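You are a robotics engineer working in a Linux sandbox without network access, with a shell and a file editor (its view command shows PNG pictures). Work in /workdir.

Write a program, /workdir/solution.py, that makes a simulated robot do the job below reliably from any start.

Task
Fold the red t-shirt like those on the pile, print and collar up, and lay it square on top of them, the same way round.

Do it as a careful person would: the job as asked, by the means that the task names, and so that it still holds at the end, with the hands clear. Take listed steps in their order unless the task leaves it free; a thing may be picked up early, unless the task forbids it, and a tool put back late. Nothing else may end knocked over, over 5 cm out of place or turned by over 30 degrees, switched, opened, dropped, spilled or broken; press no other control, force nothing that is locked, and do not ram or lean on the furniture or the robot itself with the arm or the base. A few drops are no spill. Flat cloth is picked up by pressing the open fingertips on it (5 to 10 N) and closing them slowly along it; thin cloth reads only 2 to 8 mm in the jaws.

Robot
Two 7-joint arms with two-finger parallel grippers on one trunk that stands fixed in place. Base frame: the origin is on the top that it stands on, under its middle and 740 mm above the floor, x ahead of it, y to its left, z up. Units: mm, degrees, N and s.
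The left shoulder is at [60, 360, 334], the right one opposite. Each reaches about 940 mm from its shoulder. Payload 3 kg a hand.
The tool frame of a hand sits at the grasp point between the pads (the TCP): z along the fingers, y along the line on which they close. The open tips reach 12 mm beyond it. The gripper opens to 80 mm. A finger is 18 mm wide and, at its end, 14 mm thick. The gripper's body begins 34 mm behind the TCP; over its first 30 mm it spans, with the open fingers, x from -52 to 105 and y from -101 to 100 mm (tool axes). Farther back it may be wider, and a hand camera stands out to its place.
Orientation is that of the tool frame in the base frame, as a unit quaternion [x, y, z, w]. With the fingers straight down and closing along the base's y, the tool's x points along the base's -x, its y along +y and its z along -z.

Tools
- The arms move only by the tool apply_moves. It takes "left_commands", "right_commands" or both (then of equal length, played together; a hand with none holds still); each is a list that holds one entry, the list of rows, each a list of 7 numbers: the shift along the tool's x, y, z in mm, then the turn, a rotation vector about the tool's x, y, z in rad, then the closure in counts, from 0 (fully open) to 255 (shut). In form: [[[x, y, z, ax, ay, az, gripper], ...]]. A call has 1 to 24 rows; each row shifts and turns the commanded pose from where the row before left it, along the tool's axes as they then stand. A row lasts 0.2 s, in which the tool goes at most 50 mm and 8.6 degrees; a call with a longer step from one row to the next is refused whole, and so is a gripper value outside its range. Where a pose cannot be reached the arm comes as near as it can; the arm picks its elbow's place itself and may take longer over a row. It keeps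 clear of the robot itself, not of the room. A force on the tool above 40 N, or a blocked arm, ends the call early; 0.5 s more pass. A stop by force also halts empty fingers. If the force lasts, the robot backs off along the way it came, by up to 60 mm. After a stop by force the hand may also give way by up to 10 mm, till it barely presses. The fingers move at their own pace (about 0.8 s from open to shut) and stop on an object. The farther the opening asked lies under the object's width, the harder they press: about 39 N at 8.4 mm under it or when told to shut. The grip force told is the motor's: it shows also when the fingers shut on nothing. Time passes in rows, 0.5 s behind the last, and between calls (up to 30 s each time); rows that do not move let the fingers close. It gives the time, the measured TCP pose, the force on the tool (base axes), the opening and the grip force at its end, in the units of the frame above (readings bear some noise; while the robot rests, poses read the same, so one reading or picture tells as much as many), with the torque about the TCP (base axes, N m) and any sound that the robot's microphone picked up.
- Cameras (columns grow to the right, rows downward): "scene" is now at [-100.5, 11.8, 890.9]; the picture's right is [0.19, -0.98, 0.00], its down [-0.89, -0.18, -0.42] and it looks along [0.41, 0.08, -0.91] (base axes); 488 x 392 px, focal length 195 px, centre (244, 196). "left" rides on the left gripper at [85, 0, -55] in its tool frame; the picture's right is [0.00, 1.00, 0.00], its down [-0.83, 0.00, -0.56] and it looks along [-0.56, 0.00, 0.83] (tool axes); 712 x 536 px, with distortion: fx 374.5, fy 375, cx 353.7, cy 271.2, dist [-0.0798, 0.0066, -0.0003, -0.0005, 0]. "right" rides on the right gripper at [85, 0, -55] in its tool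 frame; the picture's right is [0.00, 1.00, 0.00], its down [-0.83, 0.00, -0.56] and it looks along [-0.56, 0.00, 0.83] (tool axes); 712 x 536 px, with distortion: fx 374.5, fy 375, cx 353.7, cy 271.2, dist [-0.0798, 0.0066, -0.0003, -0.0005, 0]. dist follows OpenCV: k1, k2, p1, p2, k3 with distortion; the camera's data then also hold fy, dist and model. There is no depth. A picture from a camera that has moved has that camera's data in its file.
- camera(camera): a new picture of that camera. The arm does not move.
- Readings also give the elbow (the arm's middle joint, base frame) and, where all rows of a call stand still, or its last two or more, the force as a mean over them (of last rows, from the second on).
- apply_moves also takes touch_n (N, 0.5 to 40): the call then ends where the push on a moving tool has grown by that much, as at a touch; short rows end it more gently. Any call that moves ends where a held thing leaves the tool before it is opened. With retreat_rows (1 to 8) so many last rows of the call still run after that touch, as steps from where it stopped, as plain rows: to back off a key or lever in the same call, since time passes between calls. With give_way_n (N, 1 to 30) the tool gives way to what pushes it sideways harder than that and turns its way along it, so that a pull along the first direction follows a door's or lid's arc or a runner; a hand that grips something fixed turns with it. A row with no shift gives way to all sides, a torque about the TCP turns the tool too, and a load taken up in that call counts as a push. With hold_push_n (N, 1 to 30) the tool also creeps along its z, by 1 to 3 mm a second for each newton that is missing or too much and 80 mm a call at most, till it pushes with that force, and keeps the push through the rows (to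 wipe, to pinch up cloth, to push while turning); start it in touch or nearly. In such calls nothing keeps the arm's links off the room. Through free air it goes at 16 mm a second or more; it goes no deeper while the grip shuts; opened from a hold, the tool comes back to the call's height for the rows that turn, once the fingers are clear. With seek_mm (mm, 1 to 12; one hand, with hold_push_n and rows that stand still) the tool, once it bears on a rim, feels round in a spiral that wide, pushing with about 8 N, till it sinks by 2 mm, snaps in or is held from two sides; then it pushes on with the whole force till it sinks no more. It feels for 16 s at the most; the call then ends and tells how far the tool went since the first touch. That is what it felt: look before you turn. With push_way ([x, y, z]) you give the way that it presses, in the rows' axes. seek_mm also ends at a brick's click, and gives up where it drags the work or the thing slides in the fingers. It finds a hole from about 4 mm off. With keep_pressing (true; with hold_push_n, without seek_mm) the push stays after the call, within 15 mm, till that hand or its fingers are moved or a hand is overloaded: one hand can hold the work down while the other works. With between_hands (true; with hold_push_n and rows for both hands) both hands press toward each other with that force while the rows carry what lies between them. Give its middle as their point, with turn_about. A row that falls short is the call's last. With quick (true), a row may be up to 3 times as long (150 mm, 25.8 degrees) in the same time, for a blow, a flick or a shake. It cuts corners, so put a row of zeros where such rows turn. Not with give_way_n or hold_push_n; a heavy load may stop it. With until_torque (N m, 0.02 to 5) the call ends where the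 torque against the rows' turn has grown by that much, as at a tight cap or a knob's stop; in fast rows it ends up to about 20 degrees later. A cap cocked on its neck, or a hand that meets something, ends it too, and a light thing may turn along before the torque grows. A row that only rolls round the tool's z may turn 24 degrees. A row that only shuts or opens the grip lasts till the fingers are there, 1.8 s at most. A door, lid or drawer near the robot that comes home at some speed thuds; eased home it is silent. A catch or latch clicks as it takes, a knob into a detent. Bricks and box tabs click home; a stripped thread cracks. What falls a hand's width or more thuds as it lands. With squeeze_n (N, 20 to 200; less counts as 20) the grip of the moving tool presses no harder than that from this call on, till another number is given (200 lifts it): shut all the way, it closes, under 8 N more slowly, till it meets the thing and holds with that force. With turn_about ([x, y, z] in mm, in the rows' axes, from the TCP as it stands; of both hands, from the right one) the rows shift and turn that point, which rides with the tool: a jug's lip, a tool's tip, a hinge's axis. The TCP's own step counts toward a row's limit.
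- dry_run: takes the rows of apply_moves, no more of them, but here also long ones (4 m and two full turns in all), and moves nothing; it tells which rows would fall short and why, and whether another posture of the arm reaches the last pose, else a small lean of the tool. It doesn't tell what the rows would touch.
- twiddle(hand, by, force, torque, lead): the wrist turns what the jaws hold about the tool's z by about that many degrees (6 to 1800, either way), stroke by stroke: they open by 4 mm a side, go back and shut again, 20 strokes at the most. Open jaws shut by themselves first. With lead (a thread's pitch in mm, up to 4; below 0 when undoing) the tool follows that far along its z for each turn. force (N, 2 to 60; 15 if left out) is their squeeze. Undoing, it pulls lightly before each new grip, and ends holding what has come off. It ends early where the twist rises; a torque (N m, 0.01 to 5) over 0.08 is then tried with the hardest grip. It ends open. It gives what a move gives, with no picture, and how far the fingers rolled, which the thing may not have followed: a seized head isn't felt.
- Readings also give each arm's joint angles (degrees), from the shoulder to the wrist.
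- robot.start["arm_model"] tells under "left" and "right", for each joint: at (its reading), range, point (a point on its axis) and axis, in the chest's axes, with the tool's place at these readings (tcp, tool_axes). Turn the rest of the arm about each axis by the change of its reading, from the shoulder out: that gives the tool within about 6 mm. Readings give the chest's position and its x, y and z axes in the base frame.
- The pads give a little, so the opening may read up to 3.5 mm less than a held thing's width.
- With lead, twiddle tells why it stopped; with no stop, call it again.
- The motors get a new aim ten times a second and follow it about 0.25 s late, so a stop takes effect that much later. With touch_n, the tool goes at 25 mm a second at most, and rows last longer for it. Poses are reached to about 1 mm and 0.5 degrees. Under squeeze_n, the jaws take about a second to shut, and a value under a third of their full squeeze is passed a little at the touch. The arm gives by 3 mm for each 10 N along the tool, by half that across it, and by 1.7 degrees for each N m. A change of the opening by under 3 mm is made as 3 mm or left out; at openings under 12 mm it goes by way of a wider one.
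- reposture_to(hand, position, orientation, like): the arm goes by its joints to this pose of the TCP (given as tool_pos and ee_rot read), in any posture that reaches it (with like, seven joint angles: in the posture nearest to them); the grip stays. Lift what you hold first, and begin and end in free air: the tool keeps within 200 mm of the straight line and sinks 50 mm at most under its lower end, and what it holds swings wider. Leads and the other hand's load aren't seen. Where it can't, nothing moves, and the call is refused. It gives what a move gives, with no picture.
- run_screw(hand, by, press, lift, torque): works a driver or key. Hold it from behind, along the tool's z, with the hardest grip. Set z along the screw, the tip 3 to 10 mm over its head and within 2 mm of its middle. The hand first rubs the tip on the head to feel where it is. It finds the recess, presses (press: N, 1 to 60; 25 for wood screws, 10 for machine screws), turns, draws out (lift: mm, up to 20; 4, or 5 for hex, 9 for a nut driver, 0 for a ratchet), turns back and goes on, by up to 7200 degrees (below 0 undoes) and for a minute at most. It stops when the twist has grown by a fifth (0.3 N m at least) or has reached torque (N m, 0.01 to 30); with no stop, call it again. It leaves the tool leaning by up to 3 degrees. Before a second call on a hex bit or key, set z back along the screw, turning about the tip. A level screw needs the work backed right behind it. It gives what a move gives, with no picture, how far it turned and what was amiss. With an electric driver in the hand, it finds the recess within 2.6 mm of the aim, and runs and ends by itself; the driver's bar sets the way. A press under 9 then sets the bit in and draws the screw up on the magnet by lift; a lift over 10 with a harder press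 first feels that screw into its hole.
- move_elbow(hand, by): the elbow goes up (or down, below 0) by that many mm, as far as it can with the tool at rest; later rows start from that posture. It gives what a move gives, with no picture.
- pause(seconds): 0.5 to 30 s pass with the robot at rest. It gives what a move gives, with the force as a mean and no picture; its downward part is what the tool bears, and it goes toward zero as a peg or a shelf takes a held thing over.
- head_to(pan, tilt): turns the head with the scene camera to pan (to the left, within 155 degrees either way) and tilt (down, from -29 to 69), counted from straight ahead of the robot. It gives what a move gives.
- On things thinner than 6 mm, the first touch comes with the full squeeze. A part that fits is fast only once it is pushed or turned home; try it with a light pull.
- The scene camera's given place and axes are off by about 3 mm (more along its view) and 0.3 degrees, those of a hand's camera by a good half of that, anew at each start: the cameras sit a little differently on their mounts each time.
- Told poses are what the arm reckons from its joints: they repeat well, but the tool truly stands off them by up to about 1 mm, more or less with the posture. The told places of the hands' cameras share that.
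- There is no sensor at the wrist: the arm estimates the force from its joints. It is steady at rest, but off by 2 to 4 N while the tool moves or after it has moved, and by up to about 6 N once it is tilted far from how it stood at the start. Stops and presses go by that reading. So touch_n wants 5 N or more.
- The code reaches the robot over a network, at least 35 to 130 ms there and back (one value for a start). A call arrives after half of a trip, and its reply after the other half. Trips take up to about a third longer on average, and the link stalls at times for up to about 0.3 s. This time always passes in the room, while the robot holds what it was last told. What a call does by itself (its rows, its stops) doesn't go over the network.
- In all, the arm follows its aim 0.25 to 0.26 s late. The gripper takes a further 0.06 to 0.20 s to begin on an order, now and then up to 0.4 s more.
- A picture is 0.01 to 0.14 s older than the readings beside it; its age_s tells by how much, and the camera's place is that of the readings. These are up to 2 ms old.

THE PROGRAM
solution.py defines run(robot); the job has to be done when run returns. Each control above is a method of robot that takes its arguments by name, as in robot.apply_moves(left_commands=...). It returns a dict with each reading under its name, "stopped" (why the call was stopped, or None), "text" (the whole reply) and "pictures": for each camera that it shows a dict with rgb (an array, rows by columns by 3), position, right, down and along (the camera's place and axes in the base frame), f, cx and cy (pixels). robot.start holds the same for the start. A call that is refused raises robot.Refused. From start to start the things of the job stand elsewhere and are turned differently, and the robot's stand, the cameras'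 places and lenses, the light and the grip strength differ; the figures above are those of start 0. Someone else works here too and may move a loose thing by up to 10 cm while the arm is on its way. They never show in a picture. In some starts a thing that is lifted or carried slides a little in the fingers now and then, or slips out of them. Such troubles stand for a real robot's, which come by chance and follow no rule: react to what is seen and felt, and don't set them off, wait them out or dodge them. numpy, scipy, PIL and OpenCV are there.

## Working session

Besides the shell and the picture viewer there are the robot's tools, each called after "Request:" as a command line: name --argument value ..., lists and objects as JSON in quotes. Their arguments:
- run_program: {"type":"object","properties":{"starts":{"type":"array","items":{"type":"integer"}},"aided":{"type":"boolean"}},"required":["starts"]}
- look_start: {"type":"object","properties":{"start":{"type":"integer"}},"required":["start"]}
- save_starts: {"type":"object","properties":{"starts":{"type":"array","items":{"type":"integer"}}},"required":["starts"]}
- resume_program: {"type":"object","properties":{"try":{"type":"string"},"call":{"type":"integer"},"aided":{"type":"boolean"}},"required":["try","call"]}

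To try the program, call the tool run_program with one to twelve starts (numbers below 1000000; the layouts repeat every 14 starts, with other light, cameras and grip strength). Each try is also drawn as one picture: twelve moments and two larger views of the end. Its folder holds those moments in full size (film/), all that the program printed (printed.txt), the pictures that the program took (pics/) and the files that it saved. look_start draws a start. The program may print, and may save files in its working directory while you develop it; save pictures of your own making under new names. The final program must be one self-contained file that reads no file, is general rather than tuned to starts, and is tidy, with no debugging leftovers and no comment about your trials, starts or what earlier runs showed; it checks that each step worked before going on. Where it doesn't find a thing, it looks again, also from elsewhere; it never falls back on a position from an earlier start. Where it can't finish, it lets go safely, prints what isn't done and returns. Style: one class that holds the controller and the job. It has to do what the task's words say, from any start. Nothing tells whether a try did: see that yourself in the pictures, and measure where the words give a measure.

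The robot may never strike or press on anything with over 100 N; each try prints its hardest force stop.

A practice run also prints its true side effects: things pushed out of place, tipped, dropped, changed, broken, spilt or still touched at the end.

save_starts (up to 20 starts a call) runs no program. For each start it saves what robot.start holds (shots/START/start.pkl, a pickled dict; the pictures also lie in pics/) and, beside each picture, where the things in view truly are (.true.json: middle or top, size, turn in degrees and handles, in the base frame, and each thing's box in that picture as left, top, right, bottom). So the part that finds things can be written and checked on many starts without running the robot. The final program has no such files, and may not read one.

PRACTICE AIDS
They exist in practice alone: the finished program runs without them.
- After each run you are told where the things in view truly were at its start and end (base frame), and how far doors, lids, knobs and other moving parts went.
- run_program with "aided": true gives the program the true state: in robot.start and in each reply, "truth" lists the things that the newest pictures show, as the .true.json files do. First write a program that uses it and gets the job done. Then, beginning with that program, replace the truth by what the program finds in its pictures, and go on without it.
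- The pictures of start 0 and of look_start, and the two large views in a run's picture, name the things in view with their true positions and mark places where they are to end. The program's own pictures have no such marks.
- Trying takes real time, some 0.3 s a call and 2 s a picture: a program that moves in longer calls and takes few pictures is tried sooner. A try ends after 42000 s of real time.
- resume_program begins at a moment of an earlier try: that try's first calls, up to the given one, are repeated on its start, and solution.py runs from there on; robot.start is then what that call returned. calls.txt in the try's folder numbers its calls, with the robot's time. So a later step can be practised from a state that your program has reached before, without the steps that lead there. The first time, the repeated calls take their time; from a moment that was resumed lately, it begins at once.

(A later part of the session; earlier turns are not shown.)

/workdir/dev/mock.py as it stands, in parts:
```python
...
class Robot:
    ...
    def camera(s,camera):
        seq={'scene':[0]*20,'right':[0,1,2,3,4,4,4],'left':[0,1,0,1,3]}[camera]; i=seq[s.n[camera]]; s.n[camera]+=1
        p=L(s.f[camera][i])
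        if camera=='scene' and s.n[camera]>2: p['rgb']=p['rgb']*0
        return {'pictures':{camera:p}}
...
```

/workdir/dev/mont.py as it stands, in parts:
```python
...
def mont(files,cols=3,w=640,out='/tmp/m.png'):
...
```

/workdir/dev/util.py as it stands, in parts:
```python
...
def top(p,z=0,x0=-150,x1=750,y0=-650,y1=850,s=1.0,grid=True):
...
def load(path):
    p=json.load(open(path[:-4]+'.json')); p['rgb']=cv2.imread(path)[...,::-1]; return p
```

Request:
run_program --starts '[11202,11203,11204,11205,11206,11207,11208,11209,11210,11211,11212,11213]' --aided false

```text
start 11202: the program ran to its end; ended at 155 s after 90 calls; force stops 0; side effects: none; picture: runs/083_start11202/film.png
truly, at the start (base frame, mm): red t-shirt middle [282.0, -34.0, 2.0], its own corners (two of the hem, then the upper outer ends) [[530.0, -174.0, 2.0], [494.0, 157.0, 2.0], [141.0, 205.0, 3.0], [197.0, -296.0, 2.0]], the middle of its top edge [80.0, -56.0, 2.0], 100% lying open; folded red t-shirt middle [403.0, 420.0, 52.0], turned 114.0 degrees; folded red t-shirt middle [397.0, 430.0, 31.0], turned 115.0 degrees; folded red t-shirt middle [394.0, 420.0, 10.0], turned 113.0 degrees
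truly, at the end (base frame, mm): red t-shirt middle [416.0, 420.0, 75.0], its own corners (two of the hem, then the upper outer ends) [[356.0, 345.0, 71.0], [331.0, 405.0, 78.0], [384.0, 367.0, 76.0], [357.0, 413.0, 80.0]], the middle of its top edge [307.0, 384.0, 64.0], 30% lying open; folded red t-shirt middle [403.0, 420.0, 52.0], turned 114.0 degrees; folded red t-shirt middle [397.0, 430.0, 31.0], turned 115.0 degrees; folded red t-shirt middle [394.0, 420.0, 10.0], turned 113.0 degrees
Done: the folded shirt lies 10 mm and 2 degrees off the pile, with 22 mm overhang.

start 11203: the program ran to its end; ended at 160 s after 91 calls; force stops 0; side effects: none; picture: runs/083_start11203/film.png
truly, at the start (base frame, mm): red t-shirt middle [312.0, -2.0, 2.0], its own corners (two of the hem, then the upper outer ends) [[548.0, -162.0, 2.0], [538.0, 171.0, 2.0], [190.0, 247.0, 3.0], [205.0, -258.0, 3.0]], the middle of its top edge [109.0, -8.0, 2.0], 100% lying open; folded red t-shirt middle [315.0, 447.0, 52.0], turned 98.0 degrees
truly, at the end (base frame, mm): red t-shirt middle [328.0, 454.0, 76.0], its own corners (two of the hem, then the upper outer ends) [[238.0, 399.0, 64.0], [229.0, 480.0, 70.0], [283.0, 400.0, 87.0], [288.0, 454.0, 72.0]], the middle of its top edge [219.0, 438.0, 64.0], 27% lying open; folded red t-shirt middle [315.0, 447.0, 52.0], turned 98.0 degrees; folded red t-shirt middle [309.0, 448.0, 31.0], turned 99.0 degrees; folded red t-shirt middle [304.0, 441.0, 10.0], turned 97.0 degrees
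Done: the folded shirt lies 8 mm and 2 degrees off the pile, with 10 mm overhang.

start 11204: the program ran to its end; ended at 162 s after 91 calls; force stops 0; side effects: none; picture: runs/083_start11204/film.png
truly, at the start (base frame, mm): red t-shirt middle [279.0, 17.0, 2.0], its own corners (two of the hem, then the upper outer ends) [[547.0, -81.0, 2.0], [458.0, 240.0, 2.0], [101.0, 230.0, 3.0], [236.0, -256.0, 3.0]], the middle of its top edge [84.0, -37.0, 2.0], 100% lying open; folded red t-shirt middle [292.0, 472.0, 52.0], turned 122.0 degrees; folded red t-shirt middle [285.0, 472.0, 10.0], turned 120.0 degrees
truly, at the end (base frame, mm): red t-shirt middle [312.0, 479.0, 76.0], its own corners (two of the hem, then the upper outer ends) [[241.0, 428.0, 73.0], [234.0, 447.0, 76.0], [269.0, 416.0, 75.0], [262.0, 484.0, 75.0]], the middle of its top edge [222.0, 417.0, 64.0], 27% lying open; folded red t-shirt middle [293.0, 472.0, 52.0], turned 122.0 degrees; folded red t-shirt middle [287.0, 480.0, 31.0], turned 123.0 degrees; folded red t-shirt middle [285.0, 472.0, 10.0], turned 120.0 degrees
Done: the folded shirt lies 6 mm and 0 degrees off the pile, with 17 mm overhang.

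start 11205: the program ran to its end; ended at 160 s after 91 calls; force stops 0; side effects: none; picture: runs/083_start11205/film.png
truly, at the start (base frame, mm): red t-shirt middle [286.0, 2.0, 2.0], its own corners (two of the hem, then the upper outer ends) [[533.0, -141.0, 2.0], [500.0, 191.0, 2.0], [147.0, 242.0, 3.0], [196.0, -260.0, 3.0]], the middle of its top edge [84.0, -17.0, 2.0], 100% lying open; folded red t-shirt middle [324.0, 521.0, 52.0], turned 82.0 degrees; folded red t-shirt middle [321.0, 533.0, 31.0], turned 83.0 degrees; folded red t-shirt middle [315.0, 530.0, 10.0], turned 81.0 degrees
truly, at the end (base frame, mm): red t-shirt middle [334.0, 519.0, 76.0], its own corners (two of the hem, then the upper outer ends) [[238.0, 489.0, 72.0], [249.0, 544.0, 73.0], [274.0, 483.0, 85.0], [283.0, 552.0, 81.0]], the middle of its top edge [232.0, 540.0, 64.0], 27% lying open; folded red t-shirt middle [324.0, 521.0, 52.0], turned 82.0 degrees; folded red t-shirt middle [321.0, 533.0, 31.0], turned 83.0 degrees; folded red t-shirt middle [315.0, 530.0, 10.0], turned 81.0 degrees
Not done: lay it square on the pile. Reason: the print doesn't show smooth on top.

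start 11206: the program ran to its end; ended at 158 s after 91 calls; force stops 0; side effects: none; picture: runs/083_start11206/film.png
truly, at the start (base frame, mm): red t-shirt middle [314.0, 23.0, 2.0], its own corners (two of the hem, then the upper outer ends) [[549.0, -139.0, 2.0], [542.0, 194.0, 2.0], [194.0, 273.0, 3.0], [205.0, -232.0, 3.0]], the middle of its top edge [111.0, 19.0, 2.0], 100% lying open; folded red t-shirt middle [371.0, 461.0, 52.0], turned 87.0 degrees; folded red t-shirt middle [367.0, 469.0, 31.0], turned 88.0 degrees; folded red t-shirt middle [362.0, 465.0, 10.0], turned 86.0 degrees
truly, at the end (base frame, mm): red t-shirt middle [384.0, 461.0, 76.0], its own corners (two of the hem, then the upper outer ends) [[282.0, 417.0, 64.0], [299.0, 483.0, 71.0], [330.0, 407.0, 82.0], [341.0, 483.0, 74.0]], the middle of its top edge [273.0, 466.0, 64.0], 26% lying open; folded red t-shirt middle [371.0, 461.0, 52.0], turned 87.0 degrees; folded red t-shirt middle [367.0, 469.0, 31.0], turned 88.0 degrees; folded red t-shirt middle [362.0, 465.0, 10.0], turned 86.0 degrees
Done: the folded shirt lies 6 mm and 0 degrees off the pile, with 10 mm overhang.

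start 11207: the program ran to its end; ended at 154 s after 90 calls; force stops 0; side effects: none; picture: runs/083_start11207/film.png
truly, at the start (base frame, mm): red t-shirt middle [272.0, 2.0, 2.0], its own corners (two of the hem, then the upper outer ends) [[499.0, -170.0, 2.0], [507.0, 163.0, 2.0], [163.0, 257.0, 3.0], [152.0, -247.0, 3.0]], the middle of its top edge [69.0, 7.0, 2.0], 100% lying open; folded red t-shirt middle [376.0, 391.0, 52.0], turned 64.0 degrees; folded red t-shirt middle [378.0, 395.0, 31.0], turned 65.0 degrees; folded red t-shirt middle [371.0, 391.0, 10.0], turned 63.0 degrees
truly, at the end (base frame, mm): red t-shirt middle [385.0, 386.0, 76.0], its own corners (two of the hem, then the upper outer ends) [[281.0, 397.0, 64.0], [318.0, 464.0, 72.0], [314.0, 369.0, 89.0], [352.0, 420.0, 79.0]], the middle of its top edge [287.0, 443.0, 64.0], 28% lying open; folded red t-shirt middle [376.0, 391.0, 52.0], turned 64.0 degrees; folded red t-shirt middle [378.0, 395.0, 31.0], turned 65.0 degrees; folded red t-shirt middle [371.0, 391.0, 10.0], turned 63.0 degrees
Done: the folded shirt lies 9 mm and 2 degrees off the pile, with 11 mm overhang.

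start 11208: the program ran to its end; ended at 157 s after 91 calls; force stops 0; side effects: none; picture: runs/083_start11208/film.png
truly, at the start (base frame, mm): red t-shirt middle [289.0, -25.0, 2.0], its own corners (two of the hem, then the upper outer ends) [[523.0, -188.0, 2.0], [518.0, 145.0, 2.0], [170.0, 225.0, 3.0], [178.0, -279.0, 3.0]], the middle of its top edge [86.0, -28.0, 2.0], 100% lying open; folded red t-shirt middle [337.0, 457.0, 52.0], turned 82.0 degrees; folded red t-shirt middle [335.0, 469.0, 31.0], turned 83.0 degrees; folded red t-shirt middle [329.0, 466.0, 10.0], turned 80.0 degrees
truly, at the end (base frame, mm): red t-shirt middle [351.0, 454.0, 78.0], its own corners (two of the hem, then the upper outer ends) [[241.0, 421.0, 64.0], [286.0, 478.0, 74.0], [301.0, 409.0, 85.0], [312.0, 452.0, 68.0]], the middle of its top edge [243.0, 476.0, 64.0], 26% lying open; folded red t-shirt middle [337.0, 457.0, 52.0], turned 82.0 degrees; folded red t-shirt middle [335.0, 469.0, 31.0], turned 83.0 degrees; folded red t-shirt middle [329.0, 466.0, 10.0], turned 80.0 degrees
Done: the folded shirt lies 8 mm and 1 degrees off the pile, with 8 mm overhang.

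start 11209: the program ran to its end; ended at 159 s after 87 calls; force stops 0; side effects: none; picture: runs/083_start11209/film.png
truly, at the start (base frame, mm): red t-shirt middle [276.0, -40.0, 2.0], its own corners (two of the hem, then the upper outer ends) [[548.0, -128.0, 2.0], [446.0, 189.0, 2.0], [92.0, 166.0, 2.0], [244.0, -315.0, 3.0]], the middle of its top edge [83.0, -102.0, 2.0], 100% lying open; folded red t-shirt middle [364.0, 357.0, 52.0], turned 99.0 degrees; folded red t-shirt middle [358.0, 358.0, 31.0], turned 100.0 degrees; folded red t-shirt middle [353.0, 351.0, 10.0], turned 97.0 degrees
truly, at the end (base frame, mm): red t-shirt middle [368.0, 363.0, 77.0], its own corners (two of the hem, then the upper outer ends) [[287.0, 330.0, 69.0], [297.0, 360.0, 76.0], [319.0, 312.0, 87.0], [329.0, 367.0, 80.0]], the middle of its top edge [262.0, 350.0, 64.0], 27% lying open; folded red t-shirt middle [364.0, 357.0, 52.0], turned 99.0 degrees; folded red t-shirt middle [358.0, 358.0, 31.0], turned 100.0 degrees; folded red t-shirt middle [353.0, 351.0, 10.0], turned 97.0 degrees
Done: the folded shirt lies 12 mm and 1 degrees off the pile, with 12 mm overhang.

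start 11210: the program ran to its end; ended at 164 s after 91 calls; force stops 0; side effects: none; picture: runs/083_start11210/film.png
truly, at the start (base frame, mm): red t-shirt middle [288.0, -27.0, 2.0], its own corners (two of the hem, then the upper outer ends) [[558.0, -118.0, 2.0], [460.0, 200.0, 2.0], [105.0, 181.0, 3.0], [253.0, -302.0, 3.0]], the middle of its top edge [94.0, -86.0, 2.0], 100% lying open; folded red t-shirt middle [327.0, 459.0, 52.0], turned 61.0 degrees; folded red t-shirt middle [329.0, 463.0, 31.0], turned 62.0 degrees; folded red t-shirt middle [322.0, 460.0, 10.0], turned 59.0 degrees
truly, at the end (base frame, mm): red t-shirt middle [339.0, 451.0, 78.0], its own corners (two of the hem, then the upper outer ends) [[241.0, 463.0, 75.0], [272.0, 506.0, 71.0], [281.0, 419.0, 80.0], [301.0, 468.0, 69.0]], the middle of its top edge [241.0, 491.0, 64.0], 26% lying open; folded red t-shirt middle [327.0, 459.0, 52.0], turned 61.0 degrees; folded red t-shirt middle [329.0, 463.0, 31.0], turned 62.0 degrees; folded red t-shirt middle [322.0, 460.0, 10.0], turned 59.0 degrees
Not done: lay it square on the pile. Reason: the print doesn't show smooth on top.

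start 11211: the program ran to its end; ended at 152 s after 87 calls; force stops 0; side effects: none; picture: runs/083_start11211/film.png
truly, at the start (base frame, mm): red t-shirt middle [322.0, -65.0, 2.0], its own corners (two of the hem, then the upper outer ends) [[576.0, -194.0, 2.0], [525.0, 135.0, 2.0], [170.0, 167.0, 3.0], [248.0, -332.0, 3.0]], the middle of its top edge [122.0, -96.0, 2.0], 100% lying open; folded red t-shirt middle [438.0, 259.0, 52.0], turned 87.0 degrees; folded red t-shirt middle [435.0, 268.0, 31.0], turned 88.0 degrees; folded red t-shirt middle [430.0, 264.0, 10.0], turned 86.0 degrees
truly, at the end (base frame, mm): red t-shirt middle [448.0, 263.0, 78.0], its own corners (two of the hem, then the upper outer ends) [[355.0, 209.0, 70.0], [362.0, 288.0, 74.0], [395.0, 220.0, 86.0], [409.0, 267.0, 68.0]], the middle of its top edge [340.0, 278.0, 64.0], 26% lying open; folded red t-shirt middle [438.0, 259.0, 52.0], turned 87.0 degrees; folded red t-shirt middle [435.0, 268.0, 31.0], turned 88.0 degrees; folded red t-shirt middle [430.0, 264.0, 10.0], turned 86.0 degrees
Done: the folded shirt lies 12 mm and 3 degrees off the pile, with 14 mm overhang.

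start 11212: the program ran to its end; ended at 159 s after 87 calls; force stops 0; side effects: none; picture: runs/083_start11212/film.png
truly, at the start (base frame, mm): red t-shirt middle [280.0, -14.0, 2.0], its own corners (two of the hem, then the upper outer ends) [[549.0, -108.0, 2.0], [455.0, 212.0, 2.0], [98.0, 196.0, 2.0], [242.0, -288.0, 3.0]], the middle of its top edge [86.0, -71.0, 2.0], 100% lying open; folded red t-shirt middle [367.0, 382.0, 52.0], turned 123.0 degrees; folded red t-shirt middle [361.0, 390.0, 31.0], turned 124.0 degrees; folded red t-shirt middle [360.0, 382.0, 10.0], turned 121.0 degrees
truly, at the end (base frame, mm): red t-shirt middle [378.0, 388.0, 77.0], its own corners (two of the hem, then the upper outer ends) [[318.0, 313.0, 68.0], [303.0, 362.0, 80.0], [365.0, 326.0, 79.0], [337.0, 365.0, 71.0]], the middle of its top edge [278.0, 335.0, 64.0], 28% lying open; folded red t-shirt middle [367.0, 382.0, 52.0], turned 123.0 degrees; folded red t-shirt middle [361.0, 390.0, 31.0], turned 124.0 degrees; folded red t-shirt middle [360.0, 382.0, 10.0], turned 121.0 degrees
Done: the folded shirt lies 9 mm and 2 degrees off the pile, with 7 mm overhang.

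start 11213: the program ran to its end; ended at 151 s after 91 calls; force stops 0; side effects: none; picture: runs/083_start11213/film.png
truly, at the start (base frame, mm): red t-shirt middle [302.0, -14.0, 2.0], its own corners (two of the hem, then the upper outer ends) [[531.0, -183.0, 2.0], [535.0, 150.0, 2.0], [190.0, 240.0, 3.0], [186.0, -264.0, 2.0]], the middle of its top edge [99.0, -11.0, 2.0], 100% lying open; folded red t-shirt middle [383.0, 417.0, 52.0], turned 87.0 degrees; folded red t-shirt middle [379.0, 426.0, 31.0], turned 88.0 degrees; folded red t-shirt middle [374.0, 422.0, 10.0], turned 85.0 degrees
truly, at the end (base frame, mm): red t-shirt middle [389.0, 417.0, 76.0], its own corners (two of the hem, then the upper outer ends) [[281.0, 367.0, 66.0], [309.0, 442.0, 76.0], [335.0, 374.0, 76.0], [343.0, 460.0, 82.0]], the middle of its top edge [278.0, 427.0, 64.0], 27% lying open; folded red t-shirt middle [383.0, 417.0, 52.0], turned 87.0 degrees; folded red t-shirt middle [379.0, 426.0, 31.0], turned 88.0 degrees; folded red t-shirt middle [374.0, 422.0, 10.0], turned 85.0 degrees
Done: the folded shirt lies 8 mm and 0 degrees off the pile, with 8 mm overhang.
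```

```bash
cd /workdir && python3 dev/ev.py 083; python3 dev/edges.py 083
```

```text
 11202 L2  L/R 96 -112 fold 88 -93 along -114 118 size 208x232 strip 176 172 176
 11203 L3  L/R 98 -97 fold 89 -81 along -112 119 size 195x231 strip 166 170 174
 11204 L4  L/R 94 -102 fold 81 -93 along -103 128 size 196x232 strip 172 166 164
 11205 L5  L/R 92 -110 fold 82 -82 along -113 116 size 203x229 strip 170 168 166
 11206 L6  L/R 88 -100 fold 81 -80 along -112 117 size 188x229 strip 168 165 170
 11207 L7  L/R 91 -99 fold 82 -90 along -122 116 size 189x238 strip 165 170 182
 11208 L8  L/R 94 -100 fold 86 -86 along -108 117 size 194x225 strip 168 171 177
 11209 L9  L/R 104 -89 fold 91 -79 along -120 109 size 194x229 strip 171 171 170
 11210 L10 L/R 87 -90 fold 84 -82 along -112 118 size 176x230 strip 168 166 186
 11211 L11 L/R 105 -91 fold 94 -78 along -111 115 size 196x226 strip 166 160 168
 11212 L12 L/R 94 -100 fold 90 -90 along -116 117 size 194x233 strip 172 176 182
 11213 L13 L/R 97 -98 fold 83 -83 along -117 112 size 195x229 strip 168 165 166
[  94.9  -99.2   85.9  -84.7 -113.4  116.8  194.1  230.2  169.2  168.4  173.2]
[5.4 6.7 4.1 5.3 4.9 4.4 7.3 3.2 2.9 3.8 6.8]
```

View /tmp/e.png

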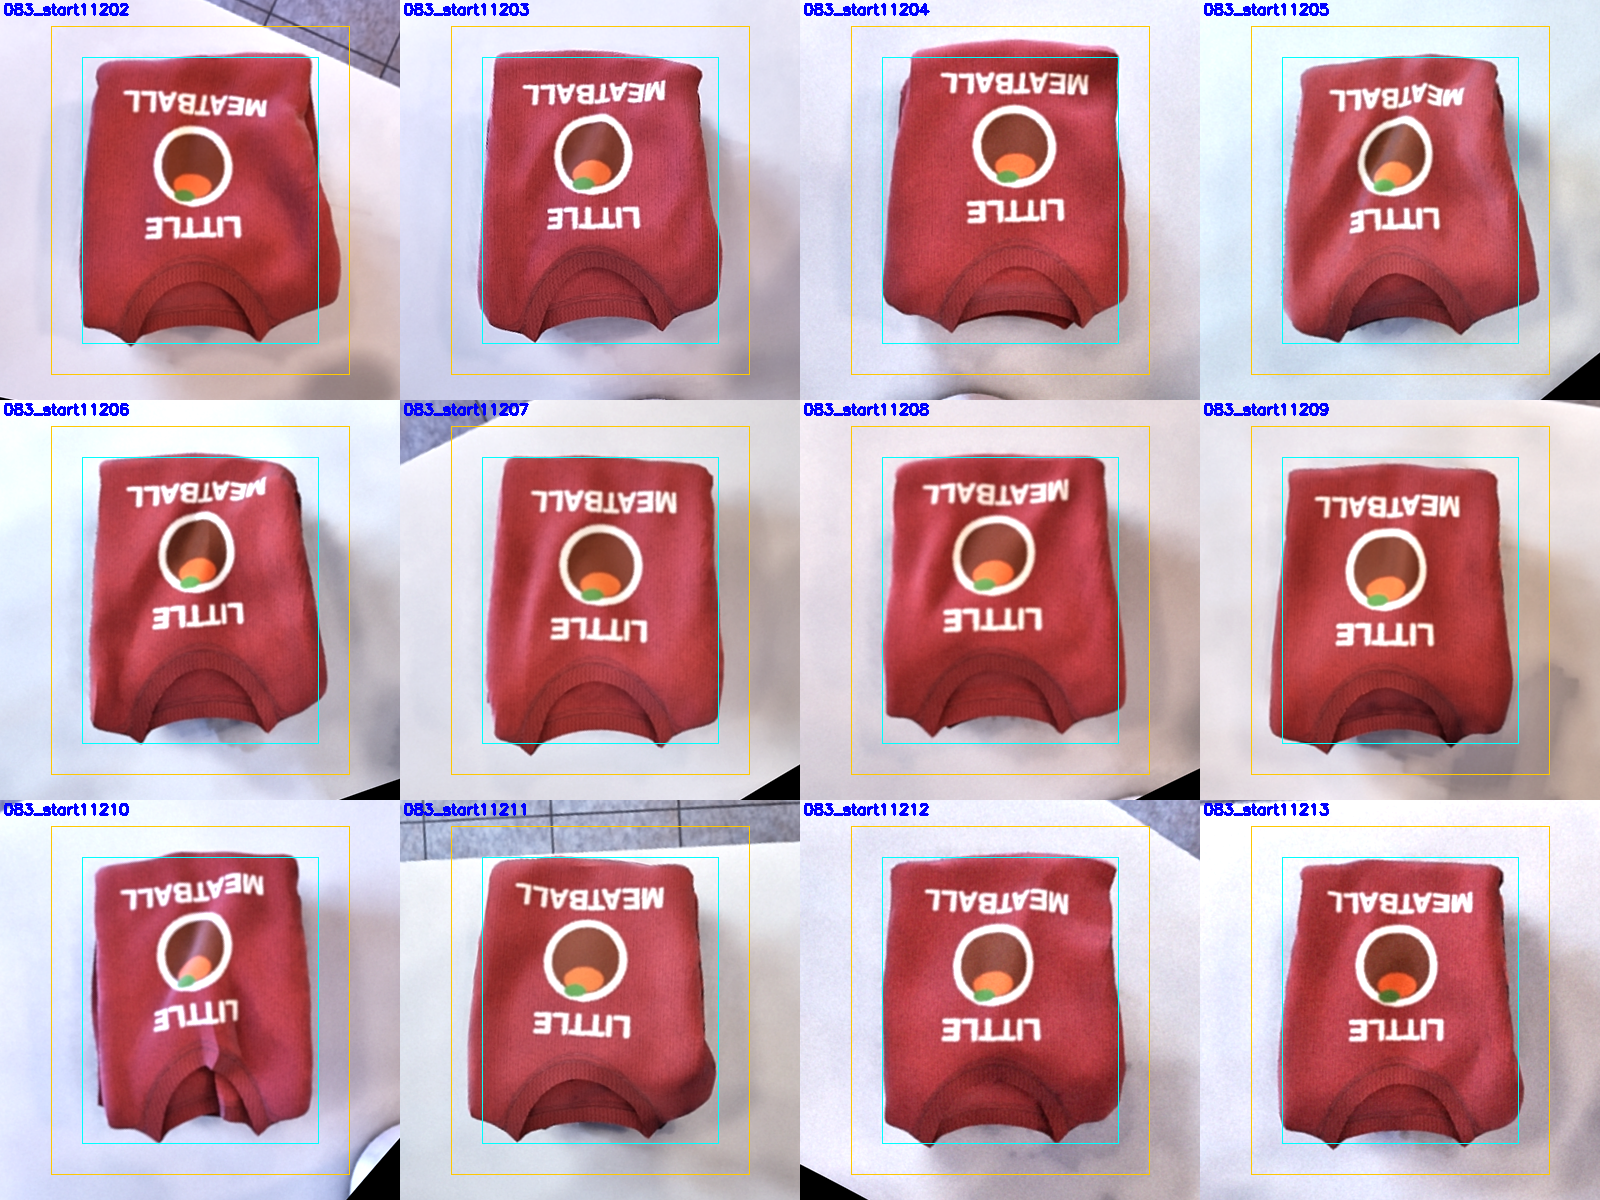

